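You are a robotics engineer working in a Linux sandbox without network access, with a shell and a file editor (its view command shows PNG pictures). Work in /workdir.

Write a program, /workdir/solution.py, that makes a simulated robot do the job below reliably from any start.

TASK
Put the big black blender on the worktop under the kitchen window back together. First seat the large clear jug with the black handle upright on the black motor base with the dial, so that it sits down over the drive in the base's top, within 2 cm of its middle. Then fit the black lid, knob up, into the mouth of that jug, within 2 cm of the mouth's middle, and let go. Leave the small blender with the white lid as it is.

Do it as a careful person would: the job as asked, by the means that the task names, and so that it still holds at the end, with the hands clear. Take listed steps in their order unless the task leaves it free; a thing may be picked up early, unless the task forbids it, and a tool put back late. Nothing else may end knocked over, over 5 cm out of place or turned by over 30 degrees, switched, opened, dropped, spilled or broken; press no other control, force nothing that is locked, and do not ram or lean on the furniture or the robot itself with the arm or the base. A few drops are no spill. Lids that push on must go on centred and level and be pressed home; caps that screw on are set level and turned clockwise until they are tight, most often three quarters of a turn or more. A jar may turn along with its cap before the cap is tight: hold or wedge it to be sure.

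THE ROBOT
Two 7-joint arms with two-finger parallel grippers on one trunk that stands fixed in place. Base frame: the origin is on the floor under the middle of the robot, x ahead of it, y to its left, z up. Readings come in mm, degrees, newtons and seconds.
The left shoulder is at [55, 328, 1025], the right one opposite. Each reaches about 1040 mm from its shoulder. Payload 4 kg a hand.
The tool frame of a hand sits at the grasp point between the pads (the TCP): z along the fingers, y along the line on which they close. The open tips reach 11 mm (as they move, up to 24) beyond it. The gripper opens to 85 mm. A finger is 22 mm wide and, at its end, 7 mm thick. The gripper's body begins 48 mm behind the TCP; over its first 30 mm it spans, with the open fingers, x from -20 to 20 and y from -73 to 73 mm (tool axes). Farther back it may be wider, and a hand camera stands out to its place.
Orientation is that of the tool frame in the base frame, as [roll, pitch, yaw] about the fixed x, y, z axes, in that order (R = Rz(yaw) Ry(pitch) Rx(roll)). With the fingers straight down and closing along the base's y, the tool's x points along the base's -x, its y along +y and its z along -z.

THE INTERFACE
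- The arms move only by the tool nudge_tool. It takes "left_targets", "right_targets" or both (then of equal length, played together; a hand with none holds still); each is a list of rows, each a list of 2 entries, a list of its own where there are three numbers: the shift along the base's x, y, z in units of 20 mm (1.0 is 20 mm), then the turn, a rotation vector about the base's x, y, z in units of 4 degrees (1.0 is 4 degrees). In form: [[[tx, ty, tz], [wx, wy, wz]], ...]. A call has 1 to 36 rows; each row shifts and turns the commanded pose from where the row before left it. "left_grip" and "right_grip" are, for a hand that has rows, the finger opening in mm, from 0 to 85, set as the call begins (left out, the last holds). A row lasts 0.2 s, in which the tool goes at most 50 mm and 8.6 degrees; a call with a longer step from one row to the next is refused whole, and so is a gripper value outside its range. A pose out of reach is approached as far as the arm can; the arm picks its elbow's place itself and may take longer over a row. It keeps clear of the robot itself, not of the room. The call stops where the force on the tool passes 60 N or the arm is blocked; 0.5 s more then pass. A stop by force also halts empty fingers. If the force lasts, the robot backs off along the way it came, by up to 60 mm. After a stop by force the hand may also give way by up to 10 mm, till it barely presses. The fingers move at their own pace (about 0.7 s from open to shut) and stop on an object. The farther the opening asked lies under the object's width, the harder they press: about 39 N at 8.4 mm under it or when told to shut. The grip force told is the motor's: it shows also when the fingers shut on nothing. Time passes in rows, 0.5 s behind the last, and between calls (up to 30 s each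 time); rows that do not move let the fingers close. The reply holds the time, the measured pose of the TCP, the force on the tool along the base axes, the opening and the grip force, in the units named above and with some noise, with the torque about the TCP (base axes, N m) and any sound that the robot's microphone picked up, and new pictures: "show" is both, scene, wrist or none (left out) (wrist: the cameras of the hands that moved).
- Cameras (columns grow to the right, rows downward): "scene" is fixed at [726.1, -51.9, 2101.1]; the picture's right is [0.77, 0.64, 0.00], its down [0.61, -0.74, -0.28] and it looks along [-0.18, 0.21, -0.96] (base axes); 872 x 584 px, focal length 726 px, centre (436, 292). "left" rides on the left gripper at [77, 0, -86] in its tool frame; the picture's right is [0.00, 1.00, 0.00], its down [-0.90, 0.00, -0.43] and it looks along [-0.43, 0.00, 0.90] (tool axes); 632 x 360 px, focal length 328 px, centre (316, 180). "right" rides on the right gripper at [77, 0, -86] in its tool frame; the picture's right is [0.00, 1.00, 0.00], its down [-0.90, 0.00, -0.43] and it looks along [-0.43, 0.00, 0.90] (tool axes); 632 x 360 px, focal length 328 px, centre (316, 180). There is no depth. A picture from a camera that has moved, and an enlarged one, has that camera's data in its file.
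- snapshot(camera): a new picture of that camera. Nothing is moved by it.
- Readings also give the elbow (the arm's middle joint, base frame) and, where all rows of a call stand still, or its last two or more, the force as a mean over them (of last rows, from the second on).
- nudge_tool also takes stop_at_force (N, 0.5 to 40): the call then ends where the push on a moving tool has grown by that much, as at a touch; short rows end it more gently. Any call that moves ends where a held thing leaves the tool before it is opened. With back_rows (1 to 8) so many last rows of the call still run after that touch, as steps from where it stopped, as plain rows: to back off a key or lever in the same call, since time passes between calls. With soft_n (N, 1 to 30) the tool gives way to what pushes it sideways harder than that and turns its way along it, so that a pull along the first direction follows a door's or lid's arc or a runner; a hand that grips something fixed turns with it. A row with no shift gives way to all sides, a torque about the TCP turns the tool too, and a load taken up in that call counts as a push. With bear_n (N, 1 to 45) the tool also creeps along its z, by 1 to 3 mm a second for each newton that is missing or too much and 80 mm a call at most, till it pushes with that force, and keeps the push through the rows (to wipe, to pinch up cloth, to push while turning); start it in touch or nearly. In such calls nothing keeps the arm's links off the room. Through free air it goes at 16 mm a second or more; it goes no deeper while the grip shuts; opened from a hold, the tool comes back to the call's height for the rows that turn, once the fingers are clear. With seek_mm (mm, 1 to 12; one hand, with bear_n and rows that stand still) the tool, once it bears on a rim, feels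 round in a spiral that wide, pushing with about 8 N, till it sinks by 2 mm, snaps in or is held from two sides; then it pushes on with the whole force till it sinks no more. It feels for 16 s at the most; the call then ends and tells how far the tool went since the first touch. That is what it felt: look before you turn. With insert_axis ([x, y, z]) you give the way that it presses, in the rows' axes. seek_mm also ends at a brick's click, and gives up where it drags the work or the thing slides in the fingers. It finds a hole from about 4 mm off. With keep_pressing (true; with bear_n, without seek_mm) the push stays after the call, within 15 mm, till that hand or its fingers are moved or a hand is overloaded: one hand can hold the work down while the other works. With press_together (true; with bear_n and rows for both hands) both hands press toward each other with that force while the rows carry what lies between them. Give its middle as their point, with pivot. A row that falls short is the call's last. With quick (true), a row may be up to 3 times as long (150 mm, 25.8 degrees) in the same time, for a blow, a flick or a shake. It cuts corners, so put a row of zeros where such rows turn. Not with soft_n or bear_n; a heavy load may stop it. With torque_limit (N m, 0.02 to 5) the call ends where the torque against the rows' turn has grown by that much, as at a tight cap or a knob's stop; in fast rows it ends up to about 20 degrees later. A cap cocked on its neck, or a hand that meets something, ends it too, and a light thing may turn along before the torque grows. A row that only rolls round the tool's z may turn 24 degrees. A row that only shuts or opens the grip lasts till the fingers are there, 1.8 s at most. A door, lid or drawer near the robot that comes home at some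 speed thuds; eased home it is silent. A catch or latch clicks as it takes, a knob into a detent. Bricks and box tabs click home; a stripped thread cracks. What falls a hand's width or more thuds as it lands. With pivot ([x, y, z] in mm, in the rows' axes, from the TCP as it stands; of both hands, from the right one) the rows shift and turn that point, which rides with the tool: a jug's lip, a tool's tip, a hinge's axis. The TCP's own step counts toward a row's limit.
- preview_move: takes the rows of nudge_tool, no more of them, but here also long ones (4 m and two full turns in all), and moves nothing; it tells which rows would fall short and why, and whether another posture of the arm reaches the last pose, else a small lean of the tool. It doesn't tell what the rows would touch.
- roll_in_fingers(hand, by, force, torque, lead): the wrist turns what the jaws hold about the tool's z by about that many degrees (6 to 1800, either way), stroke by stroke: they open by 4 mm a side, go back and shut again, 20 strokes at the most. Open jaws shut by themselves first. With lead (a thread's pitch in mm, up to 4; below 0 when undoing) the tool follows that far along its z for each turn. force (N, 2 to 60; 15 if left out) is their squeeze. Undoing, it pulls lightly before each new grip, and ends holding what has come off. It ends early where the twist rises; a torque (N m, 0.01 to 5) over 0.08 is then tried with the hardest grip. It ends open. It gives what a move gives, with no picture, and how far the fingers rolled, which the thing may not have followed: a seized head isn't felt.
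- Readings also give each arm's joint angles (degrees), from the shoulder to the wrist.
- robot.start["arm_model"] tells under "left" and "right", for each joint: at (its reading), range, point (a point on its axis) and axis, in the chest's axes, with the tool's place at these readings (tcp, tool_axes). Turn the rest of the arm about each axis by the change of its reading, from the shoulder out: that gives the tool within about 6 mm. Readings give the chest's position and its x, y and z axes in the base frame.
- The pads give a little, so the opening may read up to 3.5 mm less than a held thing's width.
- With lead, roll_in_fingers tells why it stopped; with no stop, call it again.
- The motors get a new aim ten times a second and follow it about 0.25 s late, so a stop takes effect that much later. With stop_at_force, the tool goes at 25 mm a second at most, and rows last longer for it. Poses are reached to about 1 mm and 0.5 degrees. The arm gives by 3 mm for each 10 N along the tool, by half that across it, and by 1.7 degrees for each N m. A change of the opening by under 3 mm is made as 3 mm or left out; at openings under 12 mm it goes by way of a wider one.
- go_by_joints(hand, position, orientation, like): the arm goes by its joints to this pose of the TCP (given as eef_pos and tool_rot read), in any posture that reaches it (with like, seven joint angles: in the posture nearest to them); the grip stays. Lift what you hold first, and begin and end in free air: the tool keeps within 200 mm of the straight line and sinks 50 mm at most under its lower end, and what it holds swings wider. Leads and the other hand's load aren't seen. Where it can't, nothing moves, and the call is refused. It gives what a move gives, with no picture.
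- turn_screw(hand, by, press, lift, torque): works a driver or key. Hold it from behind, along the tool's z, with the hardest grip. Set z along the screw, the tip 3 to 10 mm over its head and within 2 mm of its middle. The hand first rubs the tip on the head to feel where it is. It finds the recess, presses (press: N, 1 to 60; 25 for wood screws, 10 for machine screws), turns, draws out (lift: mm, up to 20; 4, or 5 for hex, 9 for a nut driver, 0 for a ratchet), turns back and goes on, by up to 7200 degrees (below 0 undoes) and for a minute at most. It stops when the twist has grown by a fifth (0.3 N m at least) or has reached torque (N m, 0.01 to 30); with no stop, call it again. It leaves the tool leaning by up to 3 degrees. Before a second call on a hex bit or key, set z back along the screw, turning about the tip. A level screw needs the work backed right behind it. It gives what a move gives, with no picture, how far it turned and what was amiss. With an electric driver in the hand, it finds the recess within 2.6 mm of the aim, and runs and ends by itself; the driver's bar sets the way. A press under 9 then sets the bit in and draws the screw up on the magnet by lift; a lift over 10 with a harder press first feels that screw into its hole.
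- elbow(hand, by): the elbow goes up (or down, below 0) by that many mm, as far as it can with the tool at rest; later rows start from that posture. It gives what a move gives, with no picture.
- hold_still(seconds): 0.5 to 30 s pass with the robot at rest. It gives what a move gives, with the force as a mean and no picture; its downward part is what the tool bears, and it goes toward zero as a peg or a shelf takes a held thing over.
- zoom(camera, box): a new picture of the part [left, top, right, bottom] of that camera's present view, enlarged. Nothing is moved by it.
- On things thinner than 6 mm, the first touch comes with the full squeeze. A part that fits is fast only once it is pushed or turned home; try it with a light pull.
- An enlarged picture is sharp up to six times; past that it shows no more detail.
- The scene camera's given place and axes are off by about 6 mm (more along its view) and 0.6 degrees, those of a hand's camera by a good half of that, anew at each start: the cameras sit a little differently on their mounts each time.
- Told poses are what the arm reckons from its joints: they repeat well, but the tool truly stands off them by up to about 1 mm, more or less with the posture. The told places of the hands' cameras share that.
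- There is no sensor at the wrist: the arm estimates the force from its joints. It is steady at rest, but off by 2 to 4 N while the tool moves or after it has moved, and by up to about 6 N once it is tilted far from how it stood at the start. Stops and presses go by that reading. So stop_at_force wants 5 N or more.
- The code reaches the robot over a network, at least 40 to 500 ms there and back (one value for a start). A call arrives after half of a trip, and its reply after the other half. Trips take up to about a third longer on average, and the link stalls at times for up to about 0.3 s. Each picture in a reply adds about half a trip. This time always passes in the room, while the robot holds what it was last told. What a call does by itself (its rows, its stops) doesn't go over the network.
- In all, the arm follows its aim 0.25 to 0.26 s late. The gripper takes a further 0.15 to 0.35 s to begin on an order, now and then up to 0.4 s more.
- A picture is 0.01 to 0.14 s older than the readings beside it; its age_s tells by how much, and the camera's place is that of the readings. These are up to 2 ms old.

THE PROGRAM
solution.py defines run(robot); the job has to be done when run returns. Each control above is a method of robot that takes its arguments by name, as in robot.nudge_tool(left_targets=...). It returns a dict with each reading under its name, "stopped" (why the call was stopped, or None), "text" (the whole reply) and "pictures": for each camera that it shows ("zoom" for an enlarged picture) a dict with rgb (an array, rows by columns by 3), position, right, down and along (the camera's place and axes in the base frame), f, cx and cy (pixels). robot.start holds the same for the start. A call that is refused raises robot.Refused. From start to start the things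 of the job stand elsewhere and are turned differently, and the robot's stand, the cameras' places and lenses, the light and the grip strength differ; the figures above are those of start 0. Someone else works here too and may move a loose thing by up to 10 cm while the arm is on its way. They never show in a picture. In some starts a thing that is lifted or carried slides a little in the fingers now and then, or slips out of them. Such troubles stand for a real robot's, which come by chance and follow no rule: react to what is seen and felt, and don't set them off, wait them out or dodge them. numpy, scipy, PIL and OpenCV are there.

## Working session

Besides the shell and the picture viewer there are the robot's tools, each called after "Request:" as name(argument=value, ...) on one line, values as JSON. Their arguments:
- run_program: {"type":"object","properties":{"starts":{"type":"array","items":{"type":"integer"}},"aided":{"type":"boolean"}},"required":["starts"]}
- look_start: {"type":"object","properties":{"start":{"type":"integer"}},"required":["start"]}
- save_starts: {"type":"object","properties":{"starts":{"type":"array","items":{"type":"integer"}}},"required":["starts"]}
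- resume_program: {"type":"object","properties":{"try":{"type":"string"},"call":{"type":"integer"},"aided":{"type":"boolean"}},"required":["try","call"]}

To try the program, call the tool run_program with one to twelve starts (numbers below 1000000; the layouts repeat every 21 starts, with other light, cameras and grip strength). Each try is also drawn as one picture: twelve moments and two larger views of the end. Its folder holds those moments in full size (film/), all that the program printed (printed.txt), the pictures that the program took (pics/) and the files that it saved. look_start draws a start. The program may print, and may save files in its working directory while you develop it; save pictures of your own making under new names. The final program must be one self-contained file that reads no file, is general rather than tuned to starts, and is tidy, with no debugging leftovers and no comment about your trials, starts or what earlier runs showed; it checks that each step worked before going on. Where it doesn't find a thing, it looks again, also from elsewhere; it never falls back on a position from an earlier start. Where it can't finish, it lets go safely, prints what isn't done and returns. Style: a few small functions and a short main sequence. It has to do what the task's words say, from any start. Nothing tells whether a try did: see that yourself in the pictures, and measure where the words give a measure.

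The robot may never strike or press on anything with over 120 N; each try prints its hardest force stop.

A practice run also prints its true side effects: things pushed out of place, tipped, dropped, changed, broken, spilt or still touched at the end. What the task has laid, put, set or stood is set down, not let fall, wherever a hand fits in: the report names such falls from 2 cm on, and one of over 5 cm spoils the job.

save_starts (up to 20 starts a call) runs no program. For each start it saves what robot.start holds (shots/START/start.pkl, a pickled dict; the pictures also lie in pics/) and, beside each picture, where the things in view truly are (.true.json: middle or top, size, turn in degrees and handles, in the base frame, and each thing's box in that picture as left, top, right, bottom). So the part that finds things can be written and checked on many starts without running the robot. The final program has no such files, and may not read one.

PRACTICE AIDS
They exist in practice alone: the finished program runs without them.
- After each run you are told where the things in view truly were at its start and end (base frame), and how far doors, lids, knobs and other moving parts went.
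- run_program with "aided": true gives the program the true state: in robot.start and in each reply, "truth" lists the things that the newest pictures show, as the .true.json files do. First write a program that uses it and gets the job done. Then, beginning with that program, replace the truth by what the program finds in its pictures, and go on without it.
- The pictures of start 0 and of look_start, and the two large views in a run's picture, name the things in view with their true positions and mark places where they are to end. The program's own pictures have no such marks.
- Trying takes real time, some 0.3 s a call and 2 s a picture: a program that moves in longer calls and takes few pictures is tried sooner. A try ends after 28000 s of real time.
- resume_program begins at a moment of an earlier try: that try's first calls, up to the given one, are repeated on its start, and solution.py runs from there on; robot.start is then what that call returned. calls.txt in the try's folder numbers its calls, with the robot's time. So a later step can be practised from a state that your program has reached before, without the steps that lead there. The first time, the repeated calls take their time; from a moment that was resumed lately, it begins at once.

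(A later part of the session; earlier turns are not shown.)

Request:
run_program(starts=[6,16,11,20], aided=true)

```text
start 6: the program ran to its end; ended at 602 s after 257 calls; force stops 0; side effects: none; picture: runs/062_start6/film.png
truly, at the start (base frame, mm): blender jug middle [567.0, -89.0, 1043.0], turned -90.0 degrees; jug blender base top [830.0, 425.0, 1080.0], turned -90.0 degrees; blender lid middle [566.0, 214.0, 946.0], turned -118.0 degrees; jug blender jug mouth top [567.0, -62.0, 1152.0], turned -90.0 degrees; dishwasher tablet middle [401.0, 572.0, 937.0], turned 1.0 degrees; dishwasher tablet dish middle [418.0, 586.0, 935.0], turned 0.0 degrees; air fryer right start button middle [714.0, -170.0, 1189.0], slid to -0.0 (shut 0.0, open 2.0); jug blender paddle middle [567.0, -62.0, 943.0], turned to 0.0 degrees (shut 0.0, open 360.0); jug blender speed dial middle [728.0, 425.0, 985.0], turned to 0.0 degrees (shut 0.0, open 120.0); blender cup middle [760.0, 250.0, 1138.0], turned -90.0 degrees; cup lid middle [760.0, 250.0, 1213.0], turned -90.0 degrees; personal blender middle [760.0, 250.0, 1004.0], turned -90.0 degrees; air fryer left start button middle [714.0, 80.0, 1189.0], slid to -0.0 (shut 0.0, open 2.0); strawberry middle [626.0, 644.0, 944.0], turned -88.0 degrees; air fryer heat dial middle [707.0, -45.0, 1189.0], turned to 0.0 degrees (shut 0.0, open 210.0)
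truly, at the end (base frame, mm): blender jug middle [831.0, 398.0, 1198.0], turned -89.0 degrees; jug blender base top [830.0, 425.0, 1080.0], turned -90.0 degrees; blender lid middle [566.0, 214.0, 946.0], turned -118.0 degrees; jug blender jug mouth top [831.0, 425.0, 1307.0], turned -89.0 degrees; dishwasher tablet middle [401.0, 572.0, 937.0], turned 1.0 degrees
truly, parts that move: air fryer right start button slides from 0 (shut) to 2 (open) mm: -0 at the start, -0 to -0 on the way, -0 at the end; jug blender paddle turns from 0 (shut) to 360 (open) degrees: 0 at the start, 0 to 4.3 on the way, 4.2 at the end; jug blender speed dial turns from 0 (shut) to 120 (open) degrees: 0 at the start, 0 to 0 on the way, 0 at the end; air fryer left start button slides from 0 (shut) to 2 (open) mm: -0 at the start, -0 to -0 on the way, -0 at the end; air fryer heat dial turns from 0 (shut) to 210 (open) degrees: 0 at the start, 0 to 0 on the way, 0 at the end; air fryer right basket slides from 0 (shut) to 200 (open) mm: 0 at the start, 0 to 0 on the way, 0 at the end; air fryer left basket slides from 0 (shut) to 200 (open) mm: 0 at the start, 0 to 0 on the way, 0 at the end; kitchen top drawer slides from 0 (shut) to 390 (open) mm: 0 at the start, 0 to 0 on the way, 0 at the end
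loosened after leg 2 width 28.8
Trying again: the jug has tipped in the fingers.
loosened after leg 4 width 24.5
Trying again: the jug has tipped in the fingers.
loosened after leg 5 width 25.2
Trying again: the jug has tipped in the fingers.

start 16: the program ran to its end; ended at 603 s after 257 calls; force stops 0; side effects: none; picture: runs/062_start16/film.png
truly, at the start (base frame, mm): blender jug middle [546.0, -105.0, 1043.0], turned -90.0 degrees; jug blender base top [780.0, 425.0, 1080.0], turned -90.0 degrees; blender lid middle [605.0, 440.0, 946.0], turned 92.0 degrees; jug blender jug mouth top [546.0, -78.0, 1152.0], turned -90.0 degrees; dishwasher tablet middle [351.0, 572.0, 937.0], turned 1.0 degrees; dishwasher tablet dish middle [368.0, 586.0, 935.0], turned 0.0 degrees; air fryer right start button middle [664.0, -170.0, 1189.0], slid to -0.0 (shut 0.0, open 2.0); blender cup middle [710.0, 250.0, 1138.0], turned -90.0 degrees; jug blender speed dial middle [678.0, 425.0, 985.0], turned to 0.0 degrees (shut 0.0, open 120.0); cup lid middle [710.0, 250.0, 1213.0], turned -90.0 degrees; jug blender paddle middle [546.0, -78.0, 943.0], turned to 0.0 degrees (shut 0.0, open 360.0); personal blender middle [710.0, 250.0, 1004.0], turned -90.0 degrees; air fryer left start button middle [664.0, 80.0, 1189.0], slid to -0.0 (shut 0.0, open 2.0); air fryer heat dial middle [657.0, -45.0, 1189.0], turned to 0.0 degrees (shut 0.0, open 210.0); strawberry middle [576.0, 644.0, 944.0], turned -88.0 degrees; strawberry middle [617.0, 643.0, 944.0], turned -93.0 degrees
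truly, at the end (base frame, mm): blender jug middle [780.0, 397.0, 1198.0], turned -90.0 degrees; jug blender base top [780.0, 425.0, 1080.0], turned -90.0 degrees; blender lid middle [605.0, 440.0, 946.0], turned 92.0 degrees; jug blender jug mouth top [780.0, 425.0, 1307.0], turned -90.0 degrees; cup lid middle [710.0, 250.0, 1213.0], turned -90.0 degrees; dishwasher tablet middle [351.0, 572.0, 937.0], turned 1.0 degrees
truly, parts that move: air fryer right start button slides from 0 (shut) to 2 (open) mm: -0 at the start, -0 to -0 on the way, -0 at the end; jug blender speed dial turns from 0 (shut) to 120 (open) degrees: 0 at the start, 0 to 0 on the way, 0 at the end; jug blender paddle turns from 0 (shut) to 360 (open) degrees: 0 at the start, 0 to 2.8 on the way, 2.1 at the end; air fryer left start button slides from 0 (shut) to 2 (open) mm: -0 at the start, -0 to -0 on the way, -0 at the end; air fryer heat dial turns from 0 (shut) to 210 (open) degrees: 0 at the start, 0 to 0 on the way, 0 at the end; air fryer right basket slides from 0 (shut) to 200 (open) mm: 0 at the start, 0 to 0 on the way, 0 at the end; personal blender paddle turns from 0 (shut) to 360 (open) degrees: 0 at the start, 0 to 0 on the way, 0 at the end; air fryer left basket slides from 0 (shut) to 200 (open) mm: 0 at the start, 0 to 0 on the way, 0 at the end
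loosened after leg 2 width 29.4
Trying again: the jug has tipped in the fingers.
loosened after leg 4 width 29.4
Trying again: the jug has tipped in the fingers.
loosened after leg 5 width 26.2
Trying again: the jug has tipped in the fingers.

start 11: the program ran to its end; ended at 742 s after 279 calls; force stops 0; side effects: none; picture: runs/062_start11/film.png
truly, at the start (base frame, mm): blender jug middle [517.0, 31.0, 1043.0], turned -90.0 degrees; jug blender base top [730.0, 525.0, 1080.0], turned -90.0 degrees; blender lid middle [472.0, 504.0, 946.0], turned -166.0 degrees; jug blender jug mouth top [517.0, 58.0, 1152.0], turned -90.0 degrees; personal blender mix button middle [608.0, 350.0, 1000.0], slid to -0.0 (shut 0.0, open 2.0); blender cup middle [660.0, 350.0, 1138.0], turned -90.0 degrees; cup lid middle [660.0, 350.0, 1213.0], turned -90.0 degrees; personal blender middle [660.0, 350.0, 1004.0], turned -90.0 degrees; paper towel roll middle [670.0, -500.0, 1073.0], turned -90.0 degrees; jug blender speed dial middle [628.0, 525.0, 985.0], turned to 0.0 degrees (shut 0.0, open 120.0); jug blender paddle middle [517.0, 58.0, 943.0], turned to 0.0 degrees (shut 0.0, open 360.0); air fryer heat dial middle [607.0, 55.0, 1189.0], turned to 0.0 degrees (shut 0.0, open 210.0); paper towel stand middle [670.0, -500.0, 1082.0], turned -90.0 degrees; dishwasher tablet middle [301.0, 672.0, 937.0], turned 1.0 degrees; air fryer left basket middle [701.0, 151.0, 1002.0], slid to 0.0 (shut 0.0, open 200.0); dishwasher tablet dish middle [318.0, 686.0, 935.0], turned 0.0 degrees
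truly, at the end (base frame, mm): blender jug middle [725.0, 501.0, 1198.0], turned -92.0 degrees; jug blender base top [730.0, 525.0, 1080.0], turned -90.0 degrees; blender lid middle [472.0, 504.0, 946.0], turned -166.0 degrees; jug blender jug mouth top [726.0, 529.0, 1307.0], turned -92.0 degrees; cup lid middle [660.0, 350.0, 1213.0], turned -90.0 degrees; blender cup middle [660.0, 350.0, 1138.0], turned -90.0 degrees; paper towel roll middle [670.0, -500.0, 1073.0], turned -90.0 degrees; air fryer heat dial middle [607.0, 55.0, 1189.0], turned to 0.0 degrees (shut 0.0, open 210.0)
truly, parts that move: personal blender mix button slides from 0 (shut) to 2 (open) mm: -0 at the start, -0 to -0 on the way, -0 at the end; jug blender speed dial turns from 0 (shut) to 120 (open) degrees: 0 at the start, 0 to 0 on the way, 0 at the end; jug blender paddle turns from 0 (shut) to 360 (open) degrees: 0 at the start, -0.6 to 2.5 on the way, 2.3 at the end; air fryer heat dial turns from 0 (shut) to 210 (open) degrees: 0 at the start, 0 to 0 on the way, 0 at the end; air fryer left basket slides from 0 (shut) to 200 (open) mm: 0 at the start, 0 to 0 on the way, 0 at the end; air fryer left start button slides from 0 (shut) to 2 (open) mm: -0 at the start, -0 to -0 on the way, -0 at the end; personal blender paddle turns from 0 (shut) to 360 (open) degrees: 0 at the start, 0 to 0 on the way, 0 at the end; air fryer right start button slides from 0 (shut) to 2 (open) mm: -0 at the start, -0 to -0 on the way, -0 at the end
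Trying again: the jug is not where it was expected.
loosened after leg 2 width 30.5
Trying again: the jug has tipped in the fingers.
loosened after leg 4 width 30.5
Trying again: the jug has tipped in the fingers.
loosened after leg 5 width 24.4
Trying again: the jug has tipped in the fingers.

start 20: the program ran to its end; ended at 418 s after 191 calls; force stops 0; side effects: none; picture: runs/062_start20/film.png
truly, at the start (base frame, mm): blender jug middle [474.0, 96.0, 1043.0], turned -90.0 degrees; jug blender base top [730.0, 425.0, 1080.0], turned -90.0 degrees; blender lid middle [505.0, 480.0, 946.0], turned 77.0 degrees; jug blender jug mouth top [474.0, 123.0, 1152.0], turned -90.0 degrees; personal blender mix button middle [608.0, 250.0, 1000.0], slid to -0.0 (shut 0.0, open 2.0); blender cup middle [660.0, 250.0, 1138.0], turned -90.0 degrees; jug blender paddle middle [474.0, 123.0, 943.0], turned to 0.0 degrees (shut 0.0, open 360.0); jug blender speed dial middle [628.0, 425.0, 985.0], turned to 0.0 degrees (shut 0.0, open 120.0); cup lid middle [660.0, 250.0, 1213.0], turned -90.0 degrees; dishwasher tablet middle [301.0, 572.0, 937.0], turned 1.0 degrees; dishwasher tablet dish middle [318.0, 586.0, 935.0], turned 0.0 degrees; personal blender middle [660.0, 250.0, 1004.0], turned -90.0 degrees; air fryer left start button middle [614.0, 80.0, 1189.0], slid to -0.0 (shut 0.0, open 2.0); air fryer heat dial middle [607.0, -45.0, 1189.0], turned to 0.0 degrees (shut 0.0, open 210.0); jug blender middle [730.0, 425.0, 1006.0], turned -90.0 degrees; strawberry middle [526.0, 644.0, 944.0], turned -88.0 degrees
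truly, at the end (base frame, mm): blender jug middle [728.0, 399.0, 1198.0], turned -91.0 degrees; jug blender base top [730.0, 425.0, 1080.0], turned -90.0 degrees; blender lid middle [505.0, 480.0, 946.0], turned 77.0 degrees; jug blender jug mouth top [728.0, 426.0, 1307.0], turned -91.0 degrees; cup lid middle [660.0, 250.0, 1213.0], turned -90.0 degrees; blender cup middle [660.0, 250.0, 1138.0], turned -90.0 degrees; air fryer left start button middle [614.0, 80.0, 1189.0], slid to -0.0 (shut 0.0, open 2.0); dishwasher tablet middle [301.0, 572.0, 937.0], turned 1.0 degrees; corner bowl cupboard door middle [372.0, 624.0, 1701.0], turned to 0.0 degrees (shut 0.0, open 105.0); dishwasher tablet dish middle [318.0, 586.0, 935.0], turned 0.0 degrees
truly, parts that move: personal blender mix button slides from 0 (shut) to 2 (open) mm: -0 at the start, -0 to -0 on the way, -0 at the end; jug blender paddle turns from 0 (shut) to 360 (open) degrees: 0 at the start, 0 to 3.8 on the way, 2.9 at the end; jug blender speed dial turns from 0 (shut) to 120 (open) degrees: 0 at the start, 0 to 0 on the way, 0 at the end; air fryer left start button slides from 0 (shut) to 2 (open) mm: -0 at the start, -0 to -0 on the way, -0 at the end; air fryer heat dial turns from 0 (shut) to 210 (open) degrees: 0 at the start, 0 to 0 on the way, 0 at the end; air fryer right basket slides from 0 (shut) to 200 (open) mm: 0 at the start, 0 to 0 on the way, 0 at the end; corner bowl cupboard door turns from 0 (shut) to 105 (open) degrees: 0 at the start, 0 to 0 on the way, 0 at the end; personal blender paddle turns from 0 (shut) to 360 (open) degrees: 0 at the start, 0 to 0 on the way, 0 at the end
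loosened after leg 2 width 30.1
Trying again: the jug has tipped in the fingers.
loosened after leg 4 width 31.1
Trying again: the jug has tipped in the fingers.
loosened after leg 5 width 24.5
```

```bash
cd /workdir; cp core.py core_v6a.py; for s in 6 16 11 20; do echo "=== $s"; awk '/loosened/{f=1} f&&/^hand/{printf "%s/%s/%s ", $6,$7,$(NF-7)} f&&/STOP|!!/{printf "[%s %s] ", $4, $1} /Trying again: the jug has tipped/{f=0; print ""}' runs/062_start$s/out.txt | sed 's/  */ /g' | cut -c1-420; done; echo; awk '/loosened after leg 4/{f=1} f{print} f&&/Trying again: the jug has tipped/{exit}' runs/062_start20/out.txt | cut -c1-150
```

```text
=== 6
31.0/w29/y-108 30.6/w29/y-108 30.8/w29/y-108 32.0/w29/y-90 31.9/w29/t1 32.8/w29/y-90 29.2/w29/y-91 31.3/w29/t3 [set_down m] 
16.5/w24/y-105 16.4/w24/y-105 16.5/w24/y-102 15.8/w22/t15 15.5/w22/t15 16.0/w22/t1 15.1/w22/t2 17.1/w22/t1 15.0/w22/y-84 15.5/w22/t1 [set_down m] 
18.1/w25/y-106 18.3/w25/y-106 16.7/w24/t16 16.8/w23/t16 17.8/w23/t16 16.5/w23/t16 19.0/w23/t1 19.8/w23/t4 16.8/w23/err 16.6/w23/t1 16.9/w23/t1 [set_down m] 
=== 16
29.0/w29/t30 28.9/w29/err 28.3/w29/err 31.7/w30/y-90 31.7/w29/y-91 31.8/w29/y-91 31.5/w29/y-91 30.5/w29/y-91 [set_down m] 
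30.0/w29/y-106 29.8/w29/y-106 29.7/w29/y-107 29.2/w30/y-106 29.1/w30/y-106 29.8/w29/t1 29.5/w29/y-90 30.5/w29/y-89 30.5/w29/y-90 29.6/w29/y-91 [set_down m] 
18.8/w26/y-108 18.7/w26/t19 18.8/w26/y-108 17.2/w26/t18 18.5/w26/y-108 16.3/w26/t18 18.6/w26/t2 17.6/w26/t0 17.1/w26/y-91 18.2/w26/y-91 18.4/w26/y-91 [set_down m] 
=== 11
29.1/w30/t31 29.0/w30/err 29.1/w30/t31 32.7/w30/y-89 32.5/w30/y-90 35.2/w31/y-91 48.7/w30/y-101 41.1/w30/y-99 [set_down m] 
27.2/w30/t26 26.7/w29/err 25.4/w26/t25 25.5/w26/t25 25.4/w26/t25 26.9/w26/t2 27.6/w26/t4 25.5/w26/t5 25.6/w26/y-93 26.1/w26/t2 [set_down m] 
15.1/w24/y-105 15.1/w24/y-105 15.4/w24/t14 14.8/w24/y-105 16.9/w23/t14 13.5/w22/y-104 15.2/w22/t1 16.3/w22/t2 15.4/w22/t3 13.6/w22/y-90 14.6/w22/y-90 [set_down m] [set_down m] 
=== 20
27.3/w30/t30 27.2/w30/t30 28.4/w30/y-110 30.0/w30/t2 30.7/w30/t1 30.5/w30/y-89 29.1/w30/t1 29.7/w30/y-89 [set_down m] 
30.6/w31/y-108 30.5/w31/y-108 30.8/w32/y-108 30.8/w32/y-108 28.3/w30/t28 37.7/w26/y-94 37.7/w26/y-93 38.4/w26/y-92 36.8/w26/t5 37.2/w26/y-91 [set_down m] 
10.9/w24/t11 10.5/w24/t0 11.3/w24/t1 [seat_jug m] 

## loosened after leg 4 width 31.1
hand 32 sup 0.88 tip 30.6 w31 G34 true [ 778  280 1217] y-108 t30 err [-6.1 -3.4 -0.1] y2.6 t30.9
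hand 33 sup 0.87 tip 30.5 w31 G34 true [ 778  280 1217] y-108 t30 err [-6.1 -3.  -0.1] y2.8 t30.8
m 210 l retreat [ 771  298 1513] [ -5  15 -20  61  58  22  52] E [ 167  345 1432] F [ 2 -1 -6] w32 
hand 34 sup 0.88 tip 30.8 w32 G34 true [ 780  281 1288] y-108 t29 err [-5.2 -4.1  0.5] y0.8 t30.6
m 218 l retreat [ 496  300 1511] [  1 -23 -10  95  42  23  59] E [-106  338 1412] F [ 3 -2 -5] w32 
hand 35 sup 0.77 tip 30.8 w32 G34 true [ 508  283 1287] y-108 t29 err [-8.3 -5.4  0.1] y1.9 t30.8
m 225 l retreat [ 476   42 1407] [-47 -35 -72  94  47  30  24] E [-113  156 1367] F [ 1 -1 -4] w30 
hand 36 sup 0.84 tip 28.3 w30 G29 true [ 490   33 1182] y-100 t28 err [ 6.5 -3.   1.9] y-4.7 t28.5
m 230 l retreat [ 491   35 1385] [-61 -34 -91  83  48  50  49] E [ -65  125 1370] F [ 1 -1 -6] w27 
hand 37 sup 0.67 tip 37.7 w26 G31 true [ 499  109 1178] y-94 t8 err [-10.3 -10.3  -6.6] y1.5 t9.4
m 234 l retreat [ 493   34 1384] [-64 -33 -95  79  48  54  60] E [ -52  125 1375] F [ 2 -1 -6] w26 
hand 38 sup 0.75 tip 37.7 w26 G30 true [ 484  137 1189] y-93 t3 err [-9.5 -9.9 -5.9] y1.7 t0.4
m 239 l retreat [ 493   35 1258] [ -69  -33 -112   96   65   55   32] E [ -37  118 1375] F [ 1  0 -4] w26 
hand 39 sup 0.72 tip 38.4 w26 G31 true [ 481  139 1064] y-92 t4 err [-10.8 -13.8 -13.2] y1.0 t1.2
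m 243 l retreat [ 493   35 1190] [ -76  -35 -124  104   74   58   17] E [ -15   98 1368] F [ 0  1 -5] w26 
hand 40 sup 0.75 tip 36.8 w26 G31 true [484 141 998] y-92 t5 err [-2.8 -3.5 -2. ] y-0.0 t3.2
m 247 l retreat [ 492   35 1133] [ -82  -37 -134  106   75   60    8] E [   8   81 1360] F [ 0 -1 -6] w26 
hand 41 sup 0.72 tip 37.2 w26 G31 true [475 133 937] y-91 t2 err [-3.6 -5.7 -4.8] y0.7 t0.4
m 250 l retreat [ 493   35 1136] [ -82  -36 -133  106   76   60    7] E [   7   83 1362] F [ 1  0 -5] w26 
m 252 l set_down [ 493   35 1124] [ -83  -37 -136  107   76   60    5] E [  12   78 1359] F [ 2 -1 -4] w26 STOP stopped in row 7 (left hand): the forc
m 255 l set_down [ 492   35 1126] [ -83  -37 -136  107   76   60    5] E [  12   79 1359] F [ 2 -2 -2] w42 
m 259 l retreat [ 431   14 1133] [ -79  -34 -144  106   73   72    7] E [  -1  100 1372] F [3 2 0] w42 
## Trying again: the jug has tipped in the fingers.
```

```bash
cd /workdir && sed -n 356,436p core.py; awk 'length>120{print FILENAME": "FNR}' core.py; python3 -m pyflakes core.py 2>&1 | head; cp core.py solution.py; grep -n "open(\|truth\|pickle" solution.py; ls -ld --time-style=full-iso runs/06*/out.txt | cut -c30-
```

```text
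class Load:
    """What the fingers shut on for a `with` block. If that fails, it is taken back the way it came and set down.

    After each leg of the way, watch(load) sees how it lies in the fingers.
    """

    def __init__(self, hand, pose, watch):
        self.hand, self.watch, self.opening, self.trail = hand, watch, hand.width, []
        self.held = self.held_at_first = inv(hand.pose) @ pose

    def __enter__(self):
        self.hand.grip(0)
        return self

    def __exit__(self, failure, *_):
        if failure:
            self.hand.play(Hand.STILL * 4)  # fingers that have lost their load need a moment to shut
            if self.hand.holding:
                if self.trail:
                    self.take_back()
                self.set_down()
            self.let_go()

    @property
    def pose(self):
        return self.hand.pose @ self.held

    @pose.setter
    def pose(self, seen):
        self.held = inv(self.hand.pose) @ seen

    def lift(self, base):
        """Up a little, and out from under the dials and handles of what stands in a row with the base."""
        if self.hand.width > self.opening - 6:
            raise Setback('the fingers did not shut')
        if not self.hand.reach(raised(self.hand.pose, 20), step=7):
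            raise Setback('the lift was stopped')
        self.carry(drawn_back(self.pose, base))

    def carry(self, goal, posture=None):
        """Straight to a pose, or by the joints where the arm has to arrive in a certain posture."""
        if not self.hand.holding:
            raise Setback('the fingers hold nothing')
        if posture is None or not self.hand.swing(goal @ inv(self.held), like=posture):
            self.hand.move(goal, self.held)
        elif self.hand.reply['stopped']:
            raise Setback('the arm was stopped')
        self.trail.append(self.hand.pose)
        self.watch(self)

    def tilt(self):
        """A fresh look at how far it has tipped in the fingers."""
        with suppress(Setback):
            self.watch(self)
        return offset(self.held, self.held_at_first)[2]

    def take_back(self):
        """Back the way it came. What has tipped hangs lower: it goes higher up, and is righted before it comes down."""
        for tool in self.trail[:0:-1]:
            self.hand.retreat(raised(tool, 70 if self.tilt() > 12 else 0), step=15)
        place = raised(self.trail[0] @ self.held_at_first, -10)
        height = self.pose[2, 3] - place[2, 3]
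        for share in (1, 1, 0.5, 0.2, 0, 0):
            self.tilt()
            self.hand.retreat(raised(place, share * height), self.held)

    def set_down(self):
        """Down to the first touch, then with open fingers on to where it stands flat and hangs on neither of them."""
        self.hand.feel(raised(self.hand.pose, WORKTOP - 20 - self.pose[2, 3]))
        self.opening = min(85, max(self.opening, self.hand.width + 16))
        self.hand.grip(self.opening)
        self.hand.feel(raised(self.hand.pose, WORKTOP - self.pose[2, 3]), force=10)

    def let_go(self):
        self.hand.grip(self.opening)
        self.hand.retreat(backed(self.hand.pose, 65), step=6)


SHOULDER, NEAR, FAR = np.array([60, 330, 1025]), 268, 720
python3.13: No module named pyflakes
6 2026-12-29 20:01:46.855909518 +0000 runs/060_start11/out.txt
6 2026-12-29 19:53:58.403164565 +0000 runs/060_start14/out.txt
6 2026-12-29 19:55:33.187160308 +0000 runs/060_start20/out.txt
5 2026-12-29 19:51:14.867171909 +0000 runs/060_start9/out.txt
4 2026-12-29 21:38:02.850884134 +0000 runs/061_start1/out.txt
4 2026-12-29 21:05:15.874972468 +0000 runs/061_start16/out.txt
4 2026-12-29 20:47:12.899197535 +0000 runs/061_start6/out.txt
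6 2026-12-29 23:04:26.338651349 +0000 runs/062_start11/out.txt
5 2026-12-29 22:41:06.358714221 +0000 runs/062_start16/out.txt
0 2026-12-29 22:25:39.362755851 +0000 runs/062_start20/out.txt
9 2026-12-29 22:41:20.890713568 +0000 runs/062_start6/out.txt
```

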